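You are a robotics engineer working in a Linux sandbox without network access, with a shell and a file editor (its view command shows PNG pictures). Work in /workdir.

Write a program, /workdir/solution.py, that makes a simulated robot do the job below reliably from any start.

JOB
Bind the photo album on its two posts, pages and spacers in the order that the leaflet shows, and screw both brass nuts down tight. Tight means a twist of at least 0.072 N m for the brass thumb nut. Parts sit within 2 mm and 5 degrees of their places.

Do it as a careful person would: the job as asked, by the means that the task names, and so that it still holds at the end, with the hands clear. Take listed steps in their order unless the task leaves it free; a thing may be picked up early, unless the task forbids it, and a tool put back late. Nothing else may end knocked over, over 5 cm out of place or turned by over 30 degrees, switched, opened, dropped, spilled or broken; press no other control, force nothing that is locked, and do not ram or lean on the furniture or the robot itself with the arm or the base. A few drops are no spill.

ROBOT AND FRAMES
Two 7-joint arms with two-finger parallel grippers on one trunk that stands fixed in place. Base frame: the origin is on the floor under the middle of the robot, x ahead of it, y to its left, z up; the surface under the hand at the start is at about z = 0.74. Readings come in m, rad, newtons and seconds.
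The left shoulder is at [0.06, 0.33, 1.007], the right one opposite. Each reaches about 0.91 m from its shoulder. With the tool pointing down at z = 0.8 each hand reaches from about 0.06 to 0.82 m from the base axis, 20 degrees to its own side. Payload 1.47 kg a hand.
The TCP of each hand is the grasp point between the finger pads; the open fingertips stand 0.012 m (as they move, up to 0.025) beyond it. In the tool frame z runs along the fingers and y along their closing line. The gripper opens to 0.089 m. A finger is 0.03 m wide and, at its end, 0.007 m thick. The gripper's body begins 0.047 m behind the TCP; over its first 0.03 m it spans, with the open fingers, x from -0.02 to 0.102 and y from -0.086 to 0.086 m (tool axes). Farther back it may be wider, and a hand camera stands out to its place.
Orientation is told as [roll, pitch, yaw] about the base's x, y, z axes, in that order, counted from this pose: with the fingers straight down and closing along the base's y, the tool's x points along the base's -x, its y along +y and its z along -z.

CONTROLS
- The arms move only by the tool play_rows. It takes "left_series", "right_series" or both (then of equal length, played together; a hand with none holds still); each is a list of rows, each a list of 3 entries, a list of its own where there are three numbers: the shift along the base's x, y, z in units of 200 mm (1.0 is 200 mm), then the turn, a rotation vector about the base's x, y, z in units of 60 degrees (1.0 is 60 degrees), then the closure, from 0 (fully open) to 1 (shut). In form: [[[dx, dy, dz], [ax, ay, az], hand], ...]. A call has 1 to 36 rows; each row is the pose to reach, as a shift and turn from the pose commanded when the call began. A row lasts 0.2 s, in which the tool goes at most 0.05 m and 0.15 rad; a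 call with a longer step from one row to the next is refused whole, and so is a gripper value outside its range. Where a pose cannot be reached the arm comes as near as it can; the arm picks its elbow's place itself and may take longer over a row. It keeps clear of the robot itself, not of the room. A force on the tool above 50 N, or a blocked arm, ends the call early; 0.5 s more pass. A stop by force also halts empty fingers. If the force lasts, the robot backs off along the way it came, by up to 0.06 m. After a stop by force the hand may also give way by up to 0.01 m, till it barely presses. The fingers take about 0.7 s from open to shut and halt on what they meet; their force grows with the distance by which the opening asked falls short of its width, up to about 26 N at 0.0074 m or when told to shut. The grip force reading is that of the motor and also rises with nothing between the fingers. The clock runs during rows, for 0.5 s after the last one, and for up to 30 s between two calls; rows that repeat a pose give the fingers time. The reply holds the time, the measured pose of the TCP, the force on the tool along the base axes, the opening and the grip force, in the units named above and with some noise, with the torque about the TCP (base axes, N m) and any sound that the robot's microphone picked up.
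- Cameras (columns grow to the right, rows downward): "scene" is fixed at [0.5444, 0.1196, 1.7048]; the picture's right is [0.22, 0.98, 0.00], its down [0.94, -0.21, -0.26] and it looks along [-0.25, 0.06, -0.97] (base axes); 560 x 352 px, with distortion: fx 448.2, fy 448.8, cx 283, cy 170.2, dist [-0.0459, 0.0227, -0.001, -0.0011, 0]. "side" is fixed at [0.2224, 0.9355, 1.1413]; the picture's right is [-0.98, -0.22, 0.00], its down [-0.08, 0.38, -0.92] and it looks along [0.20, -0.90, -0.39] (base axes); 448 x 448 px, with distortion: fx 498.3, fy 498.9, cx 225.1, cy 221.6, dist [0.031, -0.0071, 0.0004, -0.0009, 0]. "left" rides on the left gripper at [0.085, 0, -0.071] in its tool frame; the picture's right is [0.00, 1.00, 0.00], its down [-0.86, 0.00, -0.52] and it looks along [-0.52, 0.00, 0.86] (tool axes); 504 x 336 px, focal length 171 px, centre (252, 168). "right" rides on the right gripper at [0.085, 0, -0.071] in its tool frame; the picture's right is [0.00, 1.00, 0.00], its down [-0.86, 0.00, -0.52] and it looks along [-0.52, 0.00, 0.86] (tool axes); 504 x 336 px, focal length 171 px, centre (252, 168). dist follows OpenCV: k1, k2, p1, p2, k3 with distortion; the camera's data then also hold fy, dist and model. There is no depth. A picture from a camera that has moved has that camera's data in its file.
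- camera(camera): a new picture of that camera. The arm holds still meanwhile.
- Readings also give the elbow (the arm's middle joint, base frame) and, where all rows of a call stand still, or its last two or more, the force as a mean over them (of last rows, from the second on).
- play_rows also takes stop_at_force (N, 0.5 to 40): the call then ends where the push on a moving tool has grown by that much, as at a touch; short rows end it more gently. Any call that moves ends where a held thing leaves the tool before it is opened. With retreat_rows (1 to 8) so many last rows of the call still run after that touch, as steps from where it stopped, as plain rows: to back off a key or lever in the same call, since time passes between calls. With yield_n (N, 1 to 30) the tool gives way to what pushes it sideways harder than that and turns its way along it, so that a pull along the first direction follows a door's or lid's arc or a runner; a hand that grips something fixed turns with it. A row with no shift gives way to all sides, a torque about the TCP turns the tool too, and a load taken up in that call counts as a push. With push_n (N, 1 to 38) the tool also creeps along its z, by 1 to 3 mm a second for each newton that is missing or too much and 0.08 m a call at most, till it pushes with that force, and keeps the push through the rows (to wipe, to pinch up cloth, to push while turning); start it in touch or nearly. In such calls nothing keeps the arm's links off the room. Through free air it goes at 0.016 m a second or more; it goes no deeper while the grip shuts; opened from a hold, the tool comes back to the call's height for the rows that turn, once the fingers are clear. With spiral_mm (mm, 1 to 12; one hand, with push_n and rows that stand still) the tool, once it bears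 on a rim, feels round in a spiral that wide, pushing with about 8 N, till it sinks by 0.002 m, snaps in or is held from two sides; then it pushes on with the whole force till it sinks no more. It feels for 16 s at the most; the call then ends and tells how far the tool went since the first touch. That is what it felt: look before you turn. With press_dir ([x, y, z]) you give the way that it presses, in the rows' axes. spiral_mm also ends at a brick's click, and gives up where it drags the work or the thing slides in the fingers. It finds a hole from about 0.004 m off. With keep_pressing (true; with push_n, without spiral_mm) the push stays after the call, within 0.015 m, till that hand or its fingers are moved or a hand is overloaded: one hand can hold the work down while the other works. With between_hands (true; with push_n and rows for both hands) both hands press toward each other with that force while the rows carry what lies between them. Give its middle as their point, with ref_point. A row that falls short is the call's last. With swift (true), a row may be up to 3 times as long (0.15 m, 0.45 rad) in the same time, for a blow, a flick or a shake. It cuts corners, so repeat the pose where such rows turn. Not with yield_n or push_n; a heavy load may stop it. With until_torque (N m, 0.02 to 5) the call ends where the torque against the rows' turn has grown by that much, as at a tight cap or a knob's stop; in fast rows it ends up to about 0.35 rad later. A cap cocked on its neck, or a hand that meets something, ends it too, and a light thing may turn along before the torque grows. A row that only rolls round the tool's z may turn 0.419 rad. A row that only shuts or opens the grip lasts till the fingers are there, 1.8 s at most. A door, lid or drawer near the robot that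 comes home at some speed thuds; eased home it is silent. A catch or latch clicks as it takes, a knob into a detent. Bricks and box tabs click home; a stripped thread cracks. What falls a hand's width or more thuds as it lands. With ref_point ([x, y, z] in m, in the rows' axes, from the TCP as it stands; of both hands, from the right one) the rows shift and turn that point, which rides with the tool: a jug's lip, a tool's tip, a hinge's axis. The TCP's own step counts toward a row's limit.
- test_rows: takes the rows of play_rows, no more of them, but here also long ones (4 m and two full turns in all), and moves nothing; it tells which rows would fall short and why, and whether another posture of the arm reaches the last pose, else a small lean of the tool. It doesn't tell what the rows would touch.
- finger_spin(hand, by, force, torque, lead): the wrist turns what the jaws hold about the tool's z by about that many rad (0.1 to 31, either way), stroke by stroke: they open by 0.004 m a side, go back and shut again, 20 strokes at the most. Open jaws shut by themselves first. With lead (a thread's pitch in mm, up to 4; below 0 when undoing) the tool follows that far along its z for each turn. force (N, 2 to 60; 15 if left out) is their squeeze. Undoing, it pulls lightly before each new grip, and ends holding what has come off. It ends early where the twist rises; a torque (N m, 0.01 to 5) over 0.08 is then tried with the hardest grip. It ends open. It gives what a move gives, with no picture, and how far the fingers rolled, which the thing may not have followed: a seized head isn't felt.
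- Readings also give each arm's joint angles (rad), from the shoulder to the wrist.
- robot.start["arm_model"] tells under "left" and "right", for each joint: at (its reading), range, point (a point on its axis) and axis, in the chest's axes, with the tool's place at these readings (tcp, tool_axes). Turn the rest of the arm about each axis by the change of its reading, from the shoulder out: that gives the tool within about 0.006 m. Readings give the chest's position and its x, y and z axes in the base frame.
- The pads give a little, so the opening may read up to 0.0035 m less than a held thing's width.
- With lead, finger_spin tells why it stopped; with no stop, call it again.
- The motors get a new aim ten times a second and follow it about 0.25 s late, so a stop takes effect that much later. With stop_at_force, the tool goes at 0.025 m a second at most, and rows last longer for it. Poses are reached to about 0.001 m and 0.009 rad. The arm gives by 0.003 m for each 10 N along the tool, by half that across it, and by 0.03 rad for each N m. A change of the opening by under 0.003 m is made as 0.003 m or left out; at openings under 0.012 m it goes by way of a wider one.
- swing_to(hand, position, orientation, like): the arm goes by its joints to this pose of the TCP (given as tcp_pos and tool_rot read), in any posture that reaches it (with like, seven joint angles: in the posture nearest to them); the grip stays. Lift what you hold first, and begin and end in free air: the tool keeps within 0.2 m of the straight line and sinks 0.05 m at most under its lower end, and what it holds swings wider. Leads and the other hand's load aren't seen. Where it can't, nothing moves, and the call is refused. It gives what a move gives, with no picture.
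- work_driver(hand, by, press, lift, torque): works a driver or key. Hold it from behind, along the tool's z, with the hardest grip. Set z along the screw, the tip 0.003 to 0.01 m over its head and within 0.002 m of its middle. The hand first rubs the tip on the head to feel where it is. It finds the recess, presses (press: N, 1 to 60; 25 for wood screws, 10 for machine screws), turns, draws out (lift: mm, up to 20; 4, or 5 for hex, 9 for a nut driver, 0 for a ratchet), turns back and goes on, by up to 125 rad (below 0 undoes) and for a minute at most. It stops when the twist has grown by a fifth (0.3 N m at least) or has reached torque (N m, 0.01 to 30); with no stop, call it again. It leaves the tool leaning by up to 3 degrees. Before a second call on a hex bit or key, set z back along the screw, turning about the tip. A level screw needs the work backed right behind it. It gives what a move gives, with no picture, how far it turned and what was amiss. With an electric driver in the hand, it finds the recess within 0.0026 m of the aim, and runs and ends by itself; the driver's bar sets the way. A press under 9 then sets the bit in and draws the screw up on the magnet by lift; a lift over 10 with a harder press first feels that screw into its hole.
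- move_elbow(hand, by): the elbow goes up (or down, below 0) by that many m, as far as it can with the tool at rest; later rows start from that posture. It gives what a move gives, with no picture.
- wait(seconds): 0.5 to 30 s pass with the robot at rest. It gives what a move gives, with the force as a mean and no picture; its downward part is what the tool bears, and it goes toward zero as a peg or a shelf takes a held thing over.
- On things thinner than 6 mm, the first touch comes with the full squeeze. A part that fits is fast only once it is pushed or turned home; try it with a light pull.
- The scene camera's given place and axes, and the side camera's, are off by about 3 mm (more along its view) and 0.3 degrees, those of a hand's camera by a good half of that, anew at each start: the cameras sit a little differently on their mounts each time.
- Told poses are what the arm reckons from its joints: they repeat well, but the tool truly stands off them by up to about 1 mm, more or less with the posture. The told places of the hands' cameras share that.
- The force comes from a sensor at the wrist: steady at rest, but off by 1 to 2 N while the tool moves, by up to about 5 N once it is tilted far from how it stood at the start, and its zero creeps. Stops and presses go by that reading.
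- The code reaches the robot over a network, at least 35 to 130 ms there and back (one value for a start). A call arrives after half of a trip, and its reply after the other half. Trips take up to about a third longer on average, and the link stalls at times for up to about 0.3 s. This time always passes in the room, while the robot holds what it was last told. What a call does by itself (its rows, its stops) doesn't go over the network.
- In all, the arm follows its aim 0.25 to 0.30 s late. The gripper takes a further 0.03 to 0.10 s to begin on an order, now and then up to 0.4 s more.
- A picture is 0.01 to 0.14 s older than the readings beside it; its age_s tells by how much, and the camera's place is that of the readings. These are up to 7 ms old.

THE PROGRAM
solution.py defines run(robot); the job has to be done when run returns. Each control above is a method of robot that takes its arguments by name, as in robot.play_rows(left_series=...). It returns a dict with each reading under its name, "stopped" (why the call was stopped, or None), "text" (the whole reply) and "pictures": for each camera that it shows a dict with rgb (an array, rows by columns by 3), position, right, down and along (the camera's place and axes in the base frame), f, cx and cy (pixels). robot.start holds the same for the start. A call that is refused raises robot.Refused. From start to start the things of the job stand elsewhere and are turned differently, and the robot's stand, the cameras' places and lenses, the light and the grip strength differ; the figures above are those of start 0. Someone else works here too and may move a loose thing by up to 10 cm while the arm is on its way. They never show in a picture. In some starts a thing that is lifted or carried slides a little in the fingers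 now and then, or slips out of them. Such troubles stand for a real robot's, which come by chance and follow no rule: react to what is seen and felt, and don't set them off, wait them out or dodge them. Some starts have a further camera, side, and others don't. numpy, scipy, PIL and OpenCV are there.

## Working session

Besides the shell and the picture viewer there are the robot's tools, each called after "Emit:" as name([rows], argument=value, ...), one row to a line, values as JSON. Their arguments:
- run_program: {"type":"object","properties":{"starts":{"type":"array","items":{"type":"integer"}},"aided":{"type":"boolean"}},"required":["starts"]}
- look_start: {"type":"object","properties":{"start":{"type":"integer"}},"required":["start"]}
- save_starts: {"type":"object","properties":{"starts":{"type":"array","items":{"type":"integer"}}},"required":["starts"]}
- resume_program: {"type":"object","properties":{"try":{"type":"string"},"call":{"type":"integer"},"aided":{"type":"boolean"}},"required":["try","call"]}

Start 0 reads:
clock: 0.0
left_tcp_pos: [0.3833, 0.2598, 1.0693]
left_tool_rot: [0.0, 0.0, 0.002]
left_ft_force: [0.0, 0.0, 0.0]
left_wrist_torque: [0.0, 0.0, 0.0]
left_width: 0.0889
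left_grasp_force: 0.0
left_joint angles: [0.597, -0.531, -0.29, 2.217, -0.147, 1.438, -2.775]
left_elbow: [-0.018, 0.4009, 1.2849]
right_tcp_pos: [0.4453, -0.1262, 1.0313]
right_tool_rot: [0.0, 0.0, 0.0]
right_ft_force: [0.0, 0.0, 0.0]
right_wrist_torque: [0.0, 0.0, 0.0]
right_width: 0.0889
right_grasp_force: 0.0
right_joint angles: [0.744, -0.15, -0.239, 2.014, -0.037, 1.272, -2.623]
right_elbow: [0.0729, -0.335, 1.304]
chest position: [0.0001, -0.0001, 1.0067]
chest axes: [[1.0, 0.0, 0.0], [0.0, 1.0, 0.0], [0.0, 0.0, 1.0]]
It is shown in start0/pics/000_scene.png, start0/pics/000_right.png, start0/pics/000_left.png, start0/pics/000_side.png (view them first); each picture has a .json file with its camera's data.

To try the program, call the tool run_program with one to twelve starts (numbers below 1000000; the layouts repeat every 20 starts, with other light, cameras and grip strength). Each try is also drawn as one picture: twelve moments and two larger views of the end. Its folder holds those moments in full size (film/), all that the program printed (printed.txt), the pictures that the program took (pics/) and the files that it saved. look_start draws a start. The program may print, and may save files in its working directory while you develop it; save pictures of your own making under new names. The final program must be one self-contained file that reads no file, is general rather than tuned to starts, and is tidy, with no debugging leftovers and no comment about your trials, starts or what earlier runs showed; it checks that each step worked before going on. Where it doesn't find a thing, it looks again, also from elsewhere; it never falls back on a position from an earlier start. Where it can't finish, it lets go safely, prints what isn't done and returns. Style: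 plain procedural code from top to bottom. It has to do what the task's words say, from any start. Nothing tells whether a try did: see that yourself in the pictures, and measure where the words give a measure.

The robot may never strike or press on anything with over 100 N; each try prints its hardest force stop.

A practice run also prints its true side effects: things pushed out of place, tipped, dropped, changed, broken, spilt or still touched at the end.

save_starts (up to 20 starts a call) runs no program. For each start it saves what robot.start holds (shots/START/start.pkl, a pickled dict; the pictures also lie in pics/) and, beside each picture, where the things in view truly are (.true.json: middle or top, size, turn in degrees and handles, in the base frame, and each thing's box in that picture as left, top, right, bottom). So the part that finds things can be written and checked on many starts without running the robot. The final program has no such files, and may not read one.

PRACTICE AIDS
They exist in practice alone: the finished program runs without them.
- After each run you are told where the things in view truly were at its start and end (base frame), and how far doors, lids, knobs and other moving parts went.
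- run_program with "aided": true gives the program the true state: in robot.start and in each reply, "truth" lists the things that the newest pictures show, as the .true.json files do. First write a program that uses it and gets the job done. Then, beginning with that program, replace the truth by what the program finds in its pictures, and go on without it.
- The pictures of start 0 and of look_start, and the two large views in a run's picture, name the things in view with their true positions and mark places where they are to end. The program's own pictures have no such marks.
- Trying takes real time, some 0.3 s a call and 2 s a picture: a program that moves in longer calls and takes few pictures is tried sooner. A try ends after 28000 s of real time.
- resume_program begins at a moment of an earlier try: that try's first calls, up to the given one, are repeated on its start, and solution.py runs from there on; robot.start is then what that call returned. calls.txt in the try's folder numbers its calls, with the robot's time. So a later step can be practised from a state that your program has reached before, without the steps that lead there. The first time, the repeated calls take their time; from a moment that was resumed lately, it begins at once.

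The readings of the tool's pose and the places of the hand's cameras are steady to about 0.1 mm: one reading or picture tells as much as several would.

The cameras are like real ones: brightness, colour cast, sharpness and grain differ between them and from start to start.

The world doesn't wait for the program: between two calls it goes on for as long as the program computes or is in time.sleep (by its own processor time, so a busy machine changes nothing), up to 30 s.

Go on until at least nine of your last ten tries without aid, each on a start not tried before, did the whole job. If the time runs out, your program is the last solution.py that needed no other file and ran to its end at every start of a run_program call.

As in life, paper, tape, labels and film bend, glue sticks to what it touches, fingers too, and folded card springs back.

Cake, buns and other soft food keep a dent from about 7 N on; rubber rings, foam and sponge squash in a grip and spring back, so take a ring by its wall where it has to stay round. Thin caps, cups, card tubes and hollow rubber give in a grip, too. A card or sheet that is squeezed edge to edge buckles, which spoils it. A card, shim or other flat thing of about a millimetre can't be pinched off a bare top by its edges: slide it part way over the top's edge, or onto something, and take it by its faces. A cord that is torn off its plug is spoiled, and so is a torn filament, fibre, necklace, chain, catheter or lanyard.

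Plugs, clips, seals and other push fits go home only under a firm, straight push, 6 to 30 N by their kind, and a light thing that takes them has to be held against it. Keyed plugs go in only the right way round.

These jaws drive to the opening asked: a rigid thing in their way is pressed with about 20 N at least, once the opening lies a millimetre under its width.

```bash
cd /workdir; ls -laR . | head -60; for f in start0/pics/*.json; do echo $f; cat $f; echo; done; nproc; python3 -V
```

```text
.:
total 16
drwxr-xr-x  4 agent agent 4096 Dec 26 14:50 .
drwxr-xr-x 22 root  root  4096 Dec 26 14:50 ..
drwxr-xr-x  2 agent agent 4096 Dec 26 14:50 pics
drwxr-xr-x  3 agent agent 4096 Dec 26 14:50 start0

./pics:
total 8
drwxr-xr-x 2 agent agent 4096 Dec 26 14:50 .
drwxr-xr-x 4 agent agent 4096 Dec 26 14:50 ..

./start0:
total 12
drwxr-xr-x 3 agent agent 4096 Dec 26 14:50 .
drwxr-xr-x 4 agent agent 4096 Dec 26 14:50 ..
drwxr-xr-x 2 agent agent 4096 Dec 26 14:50 pics

./start0/pics:
total 1144
drwxr-xr-x 2 agent agent   4096 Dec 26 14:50 .
drwxr-xr-x 3 agent agent   4096 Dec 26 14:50 ..
-rw-r--r-- 1 agent agent    193 Jan  1  1970 000_left.json
-rw-r--r-- 1 agent agent 292524 Jan  1  1970 000_left.png
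-rw-r--r-- 1 agent agent    198 Jan  1  1970 000_right.json
-rw-r--r-- 1 agent agent 258592 Jan  1  1970 000_right.png
-rw-r--r-- 1 agent agent    276 Jan  1  1970 000_scene.json
-rw-r--r-- 1 agent agent 314193 Jan  1  1970 000_scene.png
-rw-r--r-- 1 agent agent    274 Jan  1  1970 000_side.json
-rw-r--r-- 1 agent agent 274114 Jan  1  1970 000_side.png
start0/pics/000_left.json
{"position": [0.2986, 0.2597, 1.1398], "right": [-0.001, 1.0, -0.0006], "down": [0.8564, 0.0012, 0.5162], "along": [0.5162, -0.0, -0.8564], "f": 170.7, "cx": 252.0, "cy": 168.0, "age_s": 0.089}
start0/pics/000_right.json
{"position": [0.3601, -0.1259, 1.1021], "right": [0.0003, 1.0, -0.0002], "down": [0.8561, -0.0002, 0.5168], "along": [0.5168, -0.0003, -0.8561], "f": 170.7, "cx": 252.0, "cy": 168.0, "age_s": 0.072}
start0/pics/000_scene.json
{"position": [0.5444, 0.1196, 1.7048], "right": [0.2217, 0.9751, 0.0], "down": [0.9427, -0.2143, -0.2557], "along": [-0.2493, 0.0567, -0.9668], "f": 448.2, "cx": 283.0, "cy": 170.2, "fy": 448.8, "dist": [-0.0459, 0.0227, -0.001, -0.0011, 0], "model": "radial", "age_s": 0.086}
start0/pics/000_side.json
{"position": [0.2224, 0.9355, 1.1413], "right": [-0.9758, -0.2187, 0.0], "down": [-0.0845, 0.3771, -0.9223], "along": [0.2017, -0.9, -0.3864], "f": 498.3, "cx": 225.1, "cy": 221.6, "fy": 498.9, "dist": [0.031, -0.0071, 0.0004, -0.0009, 0], "model": "radial", "age_s": 0.079}
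2
Python 3.13.15
```

View /workdir/start0/pics/000_scene.png

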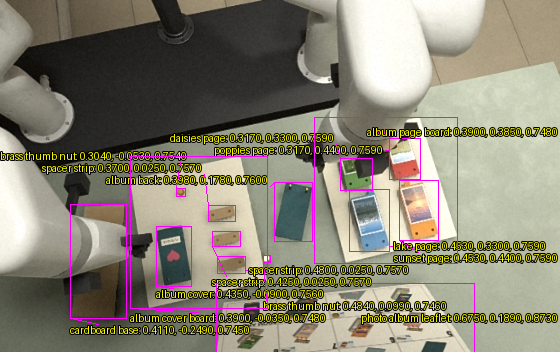

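View /workdir/start0/pics/000_right.png

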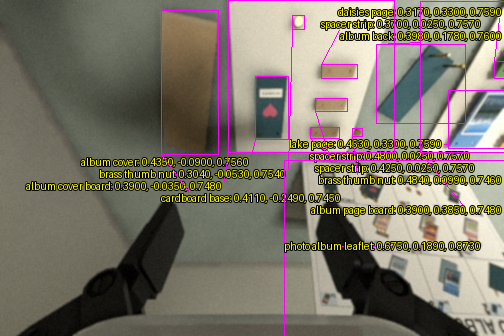

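View /workdir/start0/pics/000_left.png

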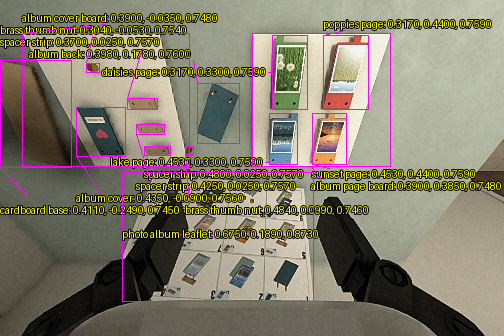

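View /workdir/start0/pics/000_side.png

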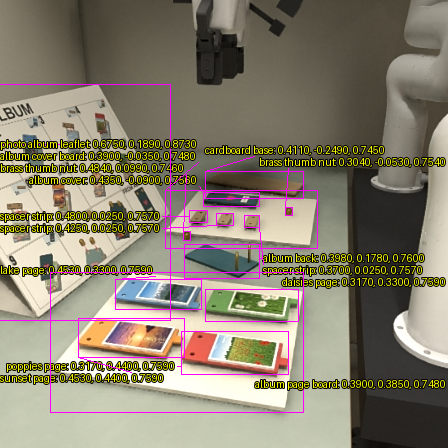

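Emit:
save_starts(starts=[0,1,2,3,4,5,6,7,8,9,10,11,12,13,14,15,16,17,18,19])

```text
shots/0: start.pkl, pics/000_scene.true.json, pics/000_right.true.json, pics/000_left.true.json, pics/000_side.true.json
shots/1: start.pkl, pics/000_scene.true.json, pics/000_right.true.json, pics/000_left.true.json, pics/000_side.true.json
shots/2: start.pkl, pics/000_scene.true.json, pics/000_right.true.json, pics/000_left.true.json, pics/000_side.true.json
shots/3: start.pkl, pics/000_scene.true.json, pics/000_right.true.json, pics/000_left.true.json, pics/000_side.true.json
shots/4: start.pkl, pics/000_scene.true.json, pics/000_right.true.json, pics/000_left.true.json, pics/000_side.true.json
shots/5: start.pkl, pics/000_scene.true.json, pics/000_right.true.json, pics/000_left.true.json, pics/000_side.true.json
shots/6: start.pkl, pics/000_scene.true.json, pics/000_right.true.json, pics/000_left.true.json, pics/000_side.true.json
shots/7: start.pkl, pics/000_scene.true.json, pics/000_right.true.json, pics/000_left.true.json, pics/000_side.true.json
shots/8: start.pkl, pics/000_scene.true.json, pics/000_right.true.json, pics/000_left.true.json, pics/000_side.true.json
shots/9: start.pkl, pics/000_scene.true.json, pics/000_right.true.json, pics/000_left.true.json, pics/000_side.true.json
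shots/10: start.pkl, pics/000_scene.true.json, pics/000_right.true.json, pics/000_left.true.json, pics/000_side.true.json
shots/11: start.pkl, pics/000_scene.true.json, pics/000_right.true.json, pics/000_left.true.json, pics/000_side.true.json
shots/12: start.pkl, pics/000_scene.true.json, pics/000_right.true.json, pics/000_left.true.json, pics/000_side.true.json
shots/13: start.pkl, pics/000_scene.true.json, pics/000_right.true.json, pics/000_left.true.json, pics/000_side.true.json
shots/14: start.pkl, pics/000_scene.true.json, pics/000_right.true.json, pics/000_left.true.json, pics/000_side.true.json
shots/15: start.pkl, pics/000_scene.true.json, pics/000_right.true.json, pics/000_left.true.json, pics/000_side.true.json
shots/16: start.pkl, pics/000_scene.true.json, pics/000_right.true.json, pics/000_left.true.json, pics/000_side.true.json
shots/17: start.pkl, pics/000_scene.true.json, pics/000_right.true.json, pics/000_left.true.json, pics/000_side.true.json
shots/18: start.pkl, pics/000_scene.true.json, pics/000_right.true.json, pics/000_left.true.json, pics/000_side.true.json
shots/19: start.pkl, pics/000_scene.true.json, pics/000_right.true.json, pics/000_left.true.json, pics/000_side.true.json
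```

```bash
cd /workdir; ls -R shots/0 shots/1; cat shots/0/pics/000_scene.true.json; echo; python3 -c "
import pickle
s=pickle.load(open('shots/0/start.pkl','rb'))
for k,v in s.items():
    if k=='pictures':
        for c,p in v.items():
            print(c,{a:(b.shape if hasattr(b,'shape') else b) for a,b in p.items()})
    else: print(k,repr(v))
"; python3 -c "import cv2,scipy,numpy;print(cv2.__version__,scipy.__version__,numpy.__version__)"; pip list 2>/dev/null; free -g
```

```text
shots/0:
pics
start.pkl

shots/0/pics:
000_left.json
000_left.png
000_left.true.json
000_right.json
000_right.png
000_right.true.json
000_scene.json
000_scene.png
000_scene.true.json
000_side.json
000_side.png
000_side.true.json

shots/1:
pics
start.pkl

shots/1/pics:
000_left.json
000_left.png
000_left.true.json
000_right.json
000_right.png
000_right.true.json
000_scene.json
000_scene.png
000_scene.true.json
000_side.json
000_side.png
000_side.true.json
{"time_s": 0.0, "things": [{"name": "album back", "centre": [0.398, 0.178, 0.76], "size": [0.06, 0.12, 0.04], "yaw": 65.0, "tilt": 0, "foot_top_z": [0.74, 0.78], "box": [274, 182, 312, 241]}, {"name": "lake page", "centre": [0.453, 0.33, 0.759], "size": [0.056, 0.126, 0.006], "yaw": -90.0, "tilt": 0, "foot_top_z": [0.756, 0.761], "box": [349, 189, 389, 251]}, {"name": "spacer strip", "centre": [0.48, 0.025, 0.757], "size": [0.056, 0.022, 0.003], "yaw": -90.0, "tilt": 0, "foot_top_z": [0.756, 0.759], "box": [217, 256, 245, 273]}, {"name": "poppies page", "centre": [0.317, 0.44, 0.759], "size": [0.056, 0.126, 0.006], "yaw": -90.0, "tilt": 0, "foot_top_z": [0.756, 0.761], "box": [389, 138, 420, 179]}, {"name": "spacer strip", "centre": [0.425, 0.025, 0.757], "size": [0.056, 0.022, 0.003], "yaw": -90.0, "tilt": 0, "foot_top_z": [0.756, 0.759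], "box": [212, 231, 240, 246]}, {"name": "sunset page", "centre": [0.453, 0.44, 0.759], "size": [0.056, 0.126, 0.006], "yaw": -90.0, "tilt": 0, "foot_top_z": [0.756, 0.761], "box": [399, 180, 438, 240]}, {"name": "spacer strip", "centre": [0.37, 0.025, 0.757], "size": [0.056, 0.022, 0.003], "yaw": -90.0, "tilt": 0, "foot_top_z": [0.756, 0.759], "box": [208, 205, 235, 221]}, {"name": "daisies page", "centre": [0.317, 0.33, 0.759], "size": [0.056, 0.126, 0.006], "yaw": -90.0, "tilt": 0, "foot_top_z": [0.756, 0.761], "box": [340, 158, 372, 190]}, {"name": "album cover", "centre": [0.435, -0.09, 0.756], "size": [0.056, 0.116, 0.007], "yaw": -90.0, "tilt": 0, "foot_top_z": [0.753, 0.76], "box": [156, 226, 191, 286]}, {"name": "brass thumb nut", "centre": [0.304, -0.053, 0.754], "size": [0.015, 0.015, 0.013], "yaw": -146.0, "tilt": 0, "foot_top_z": [0.748, 0.761], "box": [176, 188, 185, 196]}, {"name": "brass thumb nut", "centre": [0.484, 0.099, 0.746], "size": [0.015, 0.015, 0.013], "yaw": -150.0, "tilt": 0, "foot_top_z": [0.74, 0.753], "box": [263, 255, 270, 262]}, {"name": "album cover board", "centre": [0.39, -0.035, 0.748], "size": [0.25, 0.28, 0.016], "yaw": -90.0, "tilt": 0, "foot_top_z": [0.74, 0.756], "box": [130, 156, 267, 308]}, {"name": "cardboard base", "centre": [0.411, -0.249, 0.745], "size": [0.106, 0.238, 0.01], "yaw": 81.0, "tilt": 0, "foot_top_z": [0.74, 0.75], "box": [70, 204, 126, 318]}, {"name": "album page board", "centre": [0.39, 0.385, 0.748], "size": [0.25, 0.28, 0.016], "yaw": -90.0, "tilt": 0, "foot_top_z": [0.74, 0.756], "box": [314, 117, 457, 263]}, {"name": "photo album leaflet", "centre": [0.675, 0.189, 0.873], "size": [0.42, 0.193, 0.265], "yaw": -97.0, "tilt": 0, "foot_top_z": [0.74, 1.005], "box": [216, 283, 474, 357]}]}
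stopped None
text 'clock: 0.0\nleft_tcp_pos: [0.3833, 0.2598, 1.0693]\nleft_tool_rot: [0.0, 0.0, 0.002]\nleft_ft_force: [0.0, 0.0, 0.0]\nleft_wrist_torque: [0.0, 0.0, 0.0]\nleft_width: 0.0889\nleft_grasp_force: 0.0\nleft_joint angles: [0.597, -0.531, -0.29, 2.217, -0.147, 1.438, -2.775]\nleft_elbow: [-0.018, 0.4009, 1.2849]\nright_tcp_pos: [0.4453, -0.1262, 1.0313]\nright_tool_rot: [0.0, 0.0, 0.0]\nright_ft_force: [0.0, 0.0, 0.0]\nright_wrist_torque: [0.0, 0.0, 0.0]\nright_width: 0.0889\nright_grasp_force: 0.0\nright_joint angles: [0.744, -0.15, -0.239, 2.014, -0.037, 1.272, -2.623]\nright_elbow: [0.0729, -0.335, 1.304]\nchest position: [0.0001, -0.0001, 1.0067]\nchest axes: [[1.0, 0.0, 0.0], [0.0, 1.0, 0.0], [0.0, 0.0, 1.0]]'
clock 0.0
left_tcp_pos [0.3833, 0.2598, 1.0693]
left_tool_rot [0.0, 0.0, 0.002]
left_ft_force [0.0, 0.0, 0.0]
left_wrist_torque [0.0, 0.0, 0.0]
left_width 0.0889
left_grasp_force 0.0
left_joint angles [0.597, -0.531, -0.29, 2.217, -0.147, 1.438, -2.775]
left_elbow [-0.018, 0.4009, 1.2849]
right_tcp_pos [0.4453, -0.1262, 1.0313]
right_tool_rot [0.0, 0.0, 0.0]
right_ft_force [0.0, 0.0, 0.0]
right_wrist_torque [0.0, 0.0, 0.0]
right_width 0.0889
right_grasp_force 0.0
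right_joint angles [0.744, -0.15, -0.239, 2.014, -0.037, 1.272, -2.623]
right_elbow [0.0729, -0.335, 1.304]
chest position [0.0001, -0.0001, 1.0067]
chest axes [[1.0, 0.0, 0.0], [0.0, 1.0, 0.0], [0.0, 0.0, 1.0]]
scene {'position': (3,), 'right': (3,), 'down': (3,), 'along': (3,), 'f': 448.2, 'cx': 283.0, 'cy': 170.2, 'fy': 448.8, 'dist': (5,), 'model': 'radial', 'age_s': 0.086, 'rgb': (352, 560, 3)}
right {'position': (3,), 'right': (3,), 'down': (3,), 'along': (3,), 'f': 170.7, 'cx': 252.0, 'cy': 168.0, 'age_s': 0.072, 'rgb': (336, 504, 3)}
left {'position': (3,), 'right': (3,), 'down': (3,), 'along': (3,), 'f': 170.7, 'cx': 252.0, 'cy': 168.0, 'age_s': 0.089, 'rgb': (336, 504, 3)}
side {'position': (3,), 'right': (3,), 'down': (3,), 'along': (3,), 'f': 498.3, 'cx': 225.1, 'cy': 221.6, 'fy': 498.9, 'dist': (5,), 'model': 'radial', 'age_s': 0.079, 'rgb': (448, 448, 3)}
arm_model {'left': {'at': [0.59673, -0.53058, -0.28938, 2.21657, -0.14626, 1.43885, -2.7756], 'range': [[-3.05433, 3.05433], [-2.02458, 2.05949], [-3.05433, 3.05433], [-0.05236, 3.15905], [-3.05433, 3.05433], [-1.65806, 3.10669], [-3.05433, 3.05433]], 'point': [[0.06, 0.33, 0.0], [0.06, 0.33, 0.0], [-0.0627, 0.4133, 0.2527], [-0.0183, 0.4013, 0.2782], [0.3123, 0.2871, 0.3091], [0.3123, 0.2871, 0.3091], [0.3833, 0.26, 0.2121]], 'axis': [[0.0, 0.0, -1.0], [0.562, 0.8271, 0.0], [0.4186, -0.2844, -0.8625], [0.3351, 0.931, -0.1444], [-0.926, 0.3537, 0.1316], [0.3568, 0.9342, 0.0001], [0.0, -0.0001, 1.0]], 'slides': [False, False, False, False, False, False, False], 'tcp': [0.3833, 0.26, 0.0623], 'tool_axes': [[-1.0, -0.001, 0.0], [-0.001, 1.0, 0.0001], [0.0, 0.0001, -1.0]]}, 'right': {'at': [0.74368, -0.1494, -0.23981, 2.01341, -0.037, 1.27304, -2.62375], 'range': [[-3.05433, 3.05433], [-2.02458, 2.05949], [-3.05433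, 3.05433], [-0.05236, 3.15905], [-3.05433, 3.05433], [-1.65806, 3.10669], [-3.05433, 3.05433]], 'point': [[0.06, -0.33, 0.0], [0.06, -0.33, 0.0], [0.0279, -0.3595, 0.2897], [0.0735, -0.3346, 0.2973], [0.3792, -0.1639, 0.271], [0.3792, -0.1639, 0.271], [0.4453, -0.1263, 0.1741]], 'axis': [[0.0, 0.0, 1.0], [-0.677, 0.7359, 0.0], [-0.1095, -0.1008, 0.9889], [-0.4847, 0.8739, 0.0354], [0.831, 0.4728, -0.2929], [-0.4945, 0.8692, 0.0], [0.0005, 0.0002, -1.0]], 'slides': [False, False, False, False, False, False, False], 'tcp': [0.4454, -0.1263, 0.0243], 'tool_axes': [[-1.0, 0.0006, -0.0005], [0.0006, 1.0, 0.0002], [0.0005, 0.0002, -1.0]]}}
4.12.0 1.16.1 2.3.5
               total        used        free      shared  buff/cache   available
Mem:               3           0           3           0           0           3
Swap:              0           0           0
```

```bash
cd /workdir; mkdir -p tmp; cat > tmp/mont.py <<'E'
import pickle,cv2,numpy as np,json,sys
def load(i): return pickle.load(open(f'/workdir/shots/{i}/start.pkl','rb'))
for g in range(4):
    ims=[]
    for i in range(g*6,min(20,g*6+6)):
        s=load(i); im=cv2.cvtColor(s['pictures']['scene']['rgb'],cv2.COLOR_RGB2BGR)
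        im=cv2.resize(im,None,fx=1.5,fy=1.5,interpolation=cv2.INTER_CUBIC)
        cv2.putText(im,str(i),(5,25),0,1,(0,0,255),2); ims.append(im)
    while len(ims)<6: ims.append(ims[0]*0)
    cv2.imwrite(f'/workdir/tmp/scene{g}.png',np.vstack([np.hstack(ims[k:k+2]) for k in (0,2,4)]))
for i in range(20):
    s=load(i); print('==',i,list(s['pictures']),s['left_tcp_pos'],s['right_tcp_pos'],s['chest position'],s['pictures']['scene']['position'])
    T={}
    for c in s['pictures']:
        for k,t in enumerate(json.load(open(f'/workdir/shots/{i}/pics/000_{c}.true.json'))['things']):
            T[(t['name'],tuple(t['centre']))]=t
    if i<6:
        for k in sorted(T): t=T[k]; print('   ',t['name'],t['centre'],t['size'],t['yaw'],t['tilt'],t['foot_top_z'])
E
python3 tmp/mont.py
```

```text
== 0 ['scene', 'right', 'left', 'side'] [0.3833, 0.2598, 1.0693] [0.4453, -0.1262, 1.0313] [0.0001, -0.0001, 1.0067] [0.5444 0.1196 1.7048]
    album back [0.398, 0.178, 0.76] [0.06, 0.12, 0.04] 65.0 0 [0.74, 0.78]
    album cover [0.435, -0.09, 0.756] [0.056, 0.116, 0.007] -90.0 0 [0.753, 0.76]
    album cover board [0.39, -0.035, 0.748] [0.25, 0.28, 0.016] -90.0 0 [0.74, 0.756]
    album page board [0.39, 0.385, 0.748] [0.25, 0.28, 0.016] -90.0 0 [0.74, 0.756]
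    brass thumb nut [0.304, -0.053, 0.754] [0.015, 0.015, 0.013] -146.0 0 [0.748, 0.761]
    brass thumb nut [0.484, 0.099, 0.746] [0.015, 0.015, 0.013] -150.0 0 [0.74, 0.753]
    cardboard base [0.411, -0.249, 0.745] [0.106, 0.238, 0.01] 81.0 0 [0.74, 0.75]
    daisies page [0.317, 0.33, 0.759] [0.056, 0.126, 0.006] -90.0 0 [0.756, 0.761]
    lake page [0.453, 0.33, 0.759] [0.056, 0.126, 0.006] -90.0 0 [0.756, 0.761]
    photo album leaflet [0.675, 0.189, 0.873] [0.42, 0.193, 0.265] -97.0 0 [0.74, 1.005]
    poppies page [0.317, 0.44, 0.759] [0.056, 0.126, 0.006] -90.0 0 [0.756, 0.761]
    spacer strip [0.37, 0.025, 0.757] [0.056, 0.022, 0.003] -90.0 0 [0.756, 0.759]
    spacer strip [0.425, 0.025, 0.757] [0.056, 0.022, 0.003] -90.0 0 [0.756, 0.759]
    spacer strip [0.48, 0.025, 0.757] [0.056, 0.022, 0.003] -90.0 0 [0.756, 0.759]
    sunset page [0.453, 0.44, 0.759] [0.056, 0.126, 0.006] -90.0 0 [0.756, 0.761]
== 1 ['scene', 'right', 'left', 'side'] [0.4514, 0.102, 0.9849] [0.5375, -0.337, 1.0041] [-0.0001, -0.0001, 1.007] [ 0.1687 -0.0901  1.7359]
    album back [0.465, 0.07, 0.76] [0.06, 0.12, 0.04] 167.0 0 [0.74, 0.78]
    album cover [0.491, -0.192, 0.756] [0.056, 0.116, 0.007] -90.0 0 [0.753, 0.76]
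    album cover board [0.446, -0.137, 0.748] [0.25, 0.28, 0.016] -90.0 0 [0.74, 0.756]
    album page board [0.44, 0.285, 0.748] [0.25, 0.28, 0.016] -90.0 0 [0.74, 0.756]
    brass thumb nut [0.337, -0.159, 0.754] [0.015, 0.015, 0.013] 176.0 0 [0.748, 0.761]
    brass thumb nut [0.372, -0.239, 0.754] [0.015, 0.015, 0.013] 34.0 0 [0.748, 0.761]
    cardboard base [0.426, -0.345, 0.745] [0.106, 0.238, 0.01] 91.0 0 [0.74, 0.75]
    daisies page [0.367, 0.23, 0.759] [0.056, 0.126, 0.006] -90.0 0 [0.756, 0.761]
    lake page [0.503, 0.23, 0.759] [0.056, 0.126, 0.006] -90.0 0 [0.756, 0.761]
    photo album leaflet [0.744, 0.009, 0.873] [0.42, 0.193, 0.265] -99.0 0 [0.74, 1.005]
    poppies page [0.367, 0.34, 0.759] [0.056, 0.126, 0.006] -90.0 0 [0.756, 0.761]
    spacer strip [0.425, -0.077, 0.757] [0.056, 0.022, 0.003] -90.0 0 [0.756, 0.759]
    spacer strip [0.48, -0.077, 0.757] [0.056, 0.022, 0.003] -90.0 0 [0.756, 0.759]
    spacer strip [0.535, -0.077, 0.757] [0.056, 0.022, 0.003] -90.0 0 [0.756, 0.759]
    sunset page [0.503, 0.34, 0.759] [0.056, 0.126, 0.006] -90.0 0 [0.756, 0.761]
== 2 ['scene', 'right', 'left', 'side'] [0.4321, 0.1653, 1.0421] [0.6122, -0.2342, 0.9867] [-0.0, 0.0001, 1.0071] [0.5613 0.2173 1.7484]
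    album back [0.516, 0.128, 0.76] [0.06, 0.12, 0.04] 28.0 0 [0.74, 0.78]
    album cover [0.535, -0.14, 0.756] [0.056, 0.116, 0.007] -90.0 0 [0.753, 0.76]
    album cover board [0.49, -0.085, 0.748] [0.25, 0.28, 0.016] -90.0 0 [0.74, 0.756]
    album page board [0.49, 0.335, 0.748] [0.25, 0.28, 0.016] -90.0 0 [0.74, 0.756]
    brass thumb nut [0.328, -0.087, 0.746] [0.015, 0.015, 0.013] 35.0 180 [0.74, 0.753]
    brass thumb nut [0.621, 0.036, 0.754] [0.015, 0.015, 0.013] -89.0 0 [0.748, 0.761]
    cardboard base [0.457, -0.292, 0.745] [0.106, 0.238, 0.01] 95.0 0 [0.74, 0.75]
    daisies page [0.417, 0.28, 0.759] [0.056, 0.126, 0.006] -90.0 0 [0.756, 0.761]
    lake page [0.553, 0.28, 0.759] [0.056, 0.126, 0.006] -90.0 0 [0.756, 0.761]
    photo album leaflet [0.817, 0.067, 0.873] [0.42, 0.193, 0.265] -106.0 0 [0.74, 1.005]
    poppies page [0.417, 0.39, 0.759] [0.056, 0.126, 0.006] -90.0 0 [0.756, 0.761]
    spacer strip [0.47, -0.025, 0.757] [0.056, 0.022, 0.003] -90.0 0 [0.756, 0.759]
    spacer strip [0.525, -0.025, 0.757] [0.056, 0.022, 0.003] -90.0 0 [0.756, 0.759]
    spacer strip [0.58, -0.025, 0.757] [0.056, 0.022, 0.003] -90.0 0 [0.756, 0.759]
    sunset page [0.553, 0.39, 0.759] [0.056, 0.126, 0.006] -90.0 0 [0.756, 0.761]
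== 3 ['scene', 'right', 'left', 'side'] [0.5722, 0.3413, 0.9968] [0.4246, -0.1837, 1.0459] [0.0, 0.0, 1.0071] [0.2272 0.1393 1.7463]
    album back [0.415, 0.168, 0.76] [0.06, 0.12, 0.04] -61.0 0 [0.74, 0.78]
    album cover [0.454, -0.089, 0.756] [0.056, 0.116, 0.007] -88.0 0 [0.753, 0.76]
    album cover board [0.407, -0.036, 0.748] [0.25, 0.28, 0.016] -88.0 0 [0.74, 0.756]
    album page board [0.39, 0.385, 0.748] [0.25, 0.28, 0.016] -90.0 0 [0.74, 0.756]
    brass thumb nut [0.299, -0.132, 0.754] [0.015, 0.015, 0.013] -87.0 0 [0.748, 0.761]
    brass thumb nut [0.346, -0.123, 0.754] [0.015, 0.015, 0.013] 176.0 0 [0.748, 0.761]
    cardboard base [0.39, -0.239, 0.745] [0.106, 0.238, 0.01] 90.0 0 [0.74, 0.75]
    daisies page [0.317, 0.33, 0.759] [0.056, 0.126, 0.006] -90.0 0 [0.756, 0.761]
    lake page [0.453, 0.33, 0.759] [0.056, 0.126, 0.006] -90.0 0 [0.756, 0.761]
    photo album leaflet [0.713, 0.217, 0.873] [0.42, 0.193, 0.265] -87.0 0 [0.74, 1.005]
    poppies page [0.317, 0.44, 0.759] [0.056, 0.126, 0.006] -90.0 0 [0.756, 0.761]
    spacer strip [0.384, 0.023, 0.757] [0.056, 0.022, 0.003] -88.0 0 [0.756, 0.759]
    spacer strip [0.439, 0.025, 0.757] [0.056, 0.022, 0.003] -88.0 0 [0.756, 0.759]
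    spacer strip [0.494, 0.028, 0.757] [0.056, 0.022, 0.003] -88.0 0 [0.756, 0.759]
    sunset page [0.453, 0.44, 0.759] [0.056, 0.126, 0.006] -90.0 0 [0.756, 0.761]
== 4 ['scene', 'right', 'left', 'side'] [0.4644, 0.2273, 1.0469] [0.4324, -0.164, 1.0273] [0.0002, 0.0001, 1.007] [0.7686 0.0943 1.7256]
    album back [0.567, 0.129, 0.76] [0.06, 0.12, 0.04] -54.0 0 [0.74, 0.78]
    album cover [0.598, -0.141, 0.756] [0.056, 0.116, 0.007] -91.0 0 [0.753, 0.76]
    album cover board [0.554, -0.086, 0.748] [0.25, 0.28, 0.016] -91.0 0 [0.74, 0.756]
    album page board [0.54, 0.335, 0.748] [0.25, 0.28, 0.016] -90.0 0 [0.74, 0.756]
    brass thumb nut [0.403, -0.121, 0.747] [0.015, 0.015, 0.013] -81.0 87 [0.737, 0.757]
    brass thumb nut [0.475, -0.07, 0.754] [0.015, 0.015, 0.013] -179.0 0 [0.748, 0.761]
    cardboard base [0.55, -0.3, 0.745] [0.106, 0.238, 0.01] 95.0 0 [0.74, 0.75]
    daisies page [0.467, 0.28, 0.759] [0.056, 0.126, 0.006] -90.0 0 [0.756, 0.761]
    lake page [0.603, 0.28, 0.759] [0.056, 0.126, 0.006] -90.0 0 [0.756, 0.761]
    photo album leaflet [0.855, 0.218, 0.873] [0.42, 0.193, 0.265] -103.0 0 [0.74, 1.005]
    poppies page [0.467, 0.39, 0.759] [0.056, 0.126, 0.006] -90.0 0 [0.756, 0.761]
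    spacer strip [0.534, -0.025, 0.757] [0.056, 0.022, 0.003] -91.0 0 [0.756, 0.759]
    spacer strip [0.589, -0.026, 0.757] [0.056, 0.022, 0.003] -91.0 0 [0.756, 0.759]
    spacer strip [0.644, -0.026, 0.757] [0.056, 0.022, 0.003] -91.0 0 [0.756, 0.759]
    sunset page [0.603, 0.39, 0.759] [0.056, 0.126, 0.006] -90.0 0 [0.756, 0.761]
== 5 ['scene', 'right', 'left', 'side'] [0.58, 0.3185, 1.0184] [0.5876, -0.2035, 0.9847] [0.0001, 0.0002, 1.0069] [0.1971 0.0678 1.7349]
    album back [0.45, 0.171, 0.76] [0.06, 0.12, 0.04] 42.0 0 [0.74, 0.78]
    album cover [0.491, -0.093, 0.756] [0.056, 0.116, 0.007] -89.0 0 [0.753, 0.76]
    album cover board [0.446, -0.039, 0.748] [0.25, 0.28, 0.016] -89.0 0 [0.74, 0.756]
    album page board [0.44, 0.385, 0.748] [0.25, 0.28, 0.016] -90.0 0 [0.74, 0.756]
    brass thumb nut [0.314, 0.024, 0.754] [0.015, 0.015, 0.013] -80.0 0 [0.748, 0.761]
    brass thumb nut [0.361, -0.16, 0.754] [0.015, 0.015, 0.013] -138.0 0 [0.748, 0.761]
    cardboard base [0.488, -0.25, 0.745] [0.106, 0.238, 0.01] 89.0 0 [0.74, 0.75]
    daisies page [0.367, 0.33, 0.759] [0.056, 0.126, 0.006] -90.0 0 [0.756, 0.761]
    lake page [0.503, 0.33, 0.759] [0.056, 0.126, 0.006] -90.0 0 [0.756, 0.761]
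    photo album leaflet [0.757, 0.08, 0.873] [0.42, 0.193, 0.265] -105.0 0 [0.74, 1.005]
    poppies page [0.367, 0.44, 0.759] [0.056, 0.126, 0.006] -90.0 0 [0.756, 0.761]
    spacer strip [0.425, 0.021, 0.757] [0.056, 0.022, 0.003] -89.0 0 [0.756, 0.759]
    spacer strip [0.48, 0.022, 0.757] [0.056, 0.022, 0.003] -89.0 0 [0.756, 0.759]
    spacer strip [0.535, 0.023, 0.757] [0.056, 0.022, 0.003] -89.0 0 [0.756, 0.759]
    sunset page [0.503, 0.44, 0.759] [0.056, 0.126, 0.006] -90.0 0 [0.756, 0.761]
== 6 ['scene', 'right', 'left', 'side'] [0.3898, 0.2485, 1.0855] [0.4514, -0.1011, 1.0295] [0.0001, 0.0001, 1.0069] [0.2375 0.0085 1.7092]
== 7 ['scene', 'right', 'left', 'side'] [0.4317, 0.1669, 1.0442] [0.4188, -0.1968, 1.0116] [-0.0, -0.0, 1.0071] [0.6259 0.146  1.7149]
== 8 ['scene', 'right', 'left', 'side'] [0.4186, 0.1974, 1.0858] [0.5277, -0.2429, 0.9865] [0.0002, 0.0002, 1.0071] [ 0.2649 -0.1742  1.7071]
== 9 ['scene', 'right', 'left', 'side'] [0.3877, 0.0556, 1.0729] [0.4517, -0.2522, 1.02] [-0.0001, -0.0, 1.007] [0.5886 0.047  1.7258]
== 10 ['scene', 'right', 'left', 'side'] [0.372, 0.122, 1.0725] [0.5807, -0.2659, 0.9926] [0.0001, -0.0001, 1.0072] [-0.0253 -0.1804  2.0089]
== 11 ['scene', 'right', 'left', 'side'] [0.4045, 0.2252, 1.0847] [0.4527, -0.0968, 1.0162] [-0.0, 0.0001, 1.0069] [0.793  0.2635 2.0477]
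== 12 ['scene', 'right', 'left', 'side'] [0.3891, 0.2498, 1.0632] [0.5355, -0.0892, 1.0229] [-0.0, 0.0001, 1.0069] [0.2953 0.0682 1.7078]
== 13 ['scene', 'right', 'left', 'side'] [0.3858, 0.0678, 1.0807] [0.3991, -0.2351, 1.0865] [-0.0, 0.0, 1.0071] [ 0.2716 -0.1685  1.6931]
== 14 ['scene', 'right', 'left', 'side'] [0.4574, 0.0691, 0.998] [0.3882, -0.2518, 1.061] [-0.0001, -0.0, 1.0072] [0.3702 0.0546 1.7508]
== 15 ['scene', 'right', 'left', 'side'] [0.424, 0.1853, 1.0443] [0.6007, -0.2869, 0.9771] [-0.0001, -0.0001, 1.007] [ 0.2303 -0.007   1.765 ]
== 16 ['scene', 'right', 'left', 'side'] [0.4265, 0.1802, 1.0491] [0.4203, -0.1936, 1.0721] [0.0001, -0.0001, 1.0069] [0.0149 0.0038 1.9883]
== 17 ['scene', 'right', 'left', 'side'] [0.3856, 0.0714, 1.0807] [0.4274, -0.3648, 1.0209] [-0.0, -0.0, 1.007] [ 0.1622 -0.0805  1.7368]
== 18 ['scene', 'right', 'left', 'side'] [0.3937, 0.2436, 1.0857] [0.3812, -0.089, 1.065] [0.0002, -0.0, 1.0071] [0.3115 0.09   1.7305]
== 19 ['scene', 'right', 'left', 'side'] [0.4549, 0.2076, 1.0289] [0.4067, -0.2206, 1.0494] [-0.0001, 0.0, 1.0071] [ 0.1048 -0.0485  1.7015]
```

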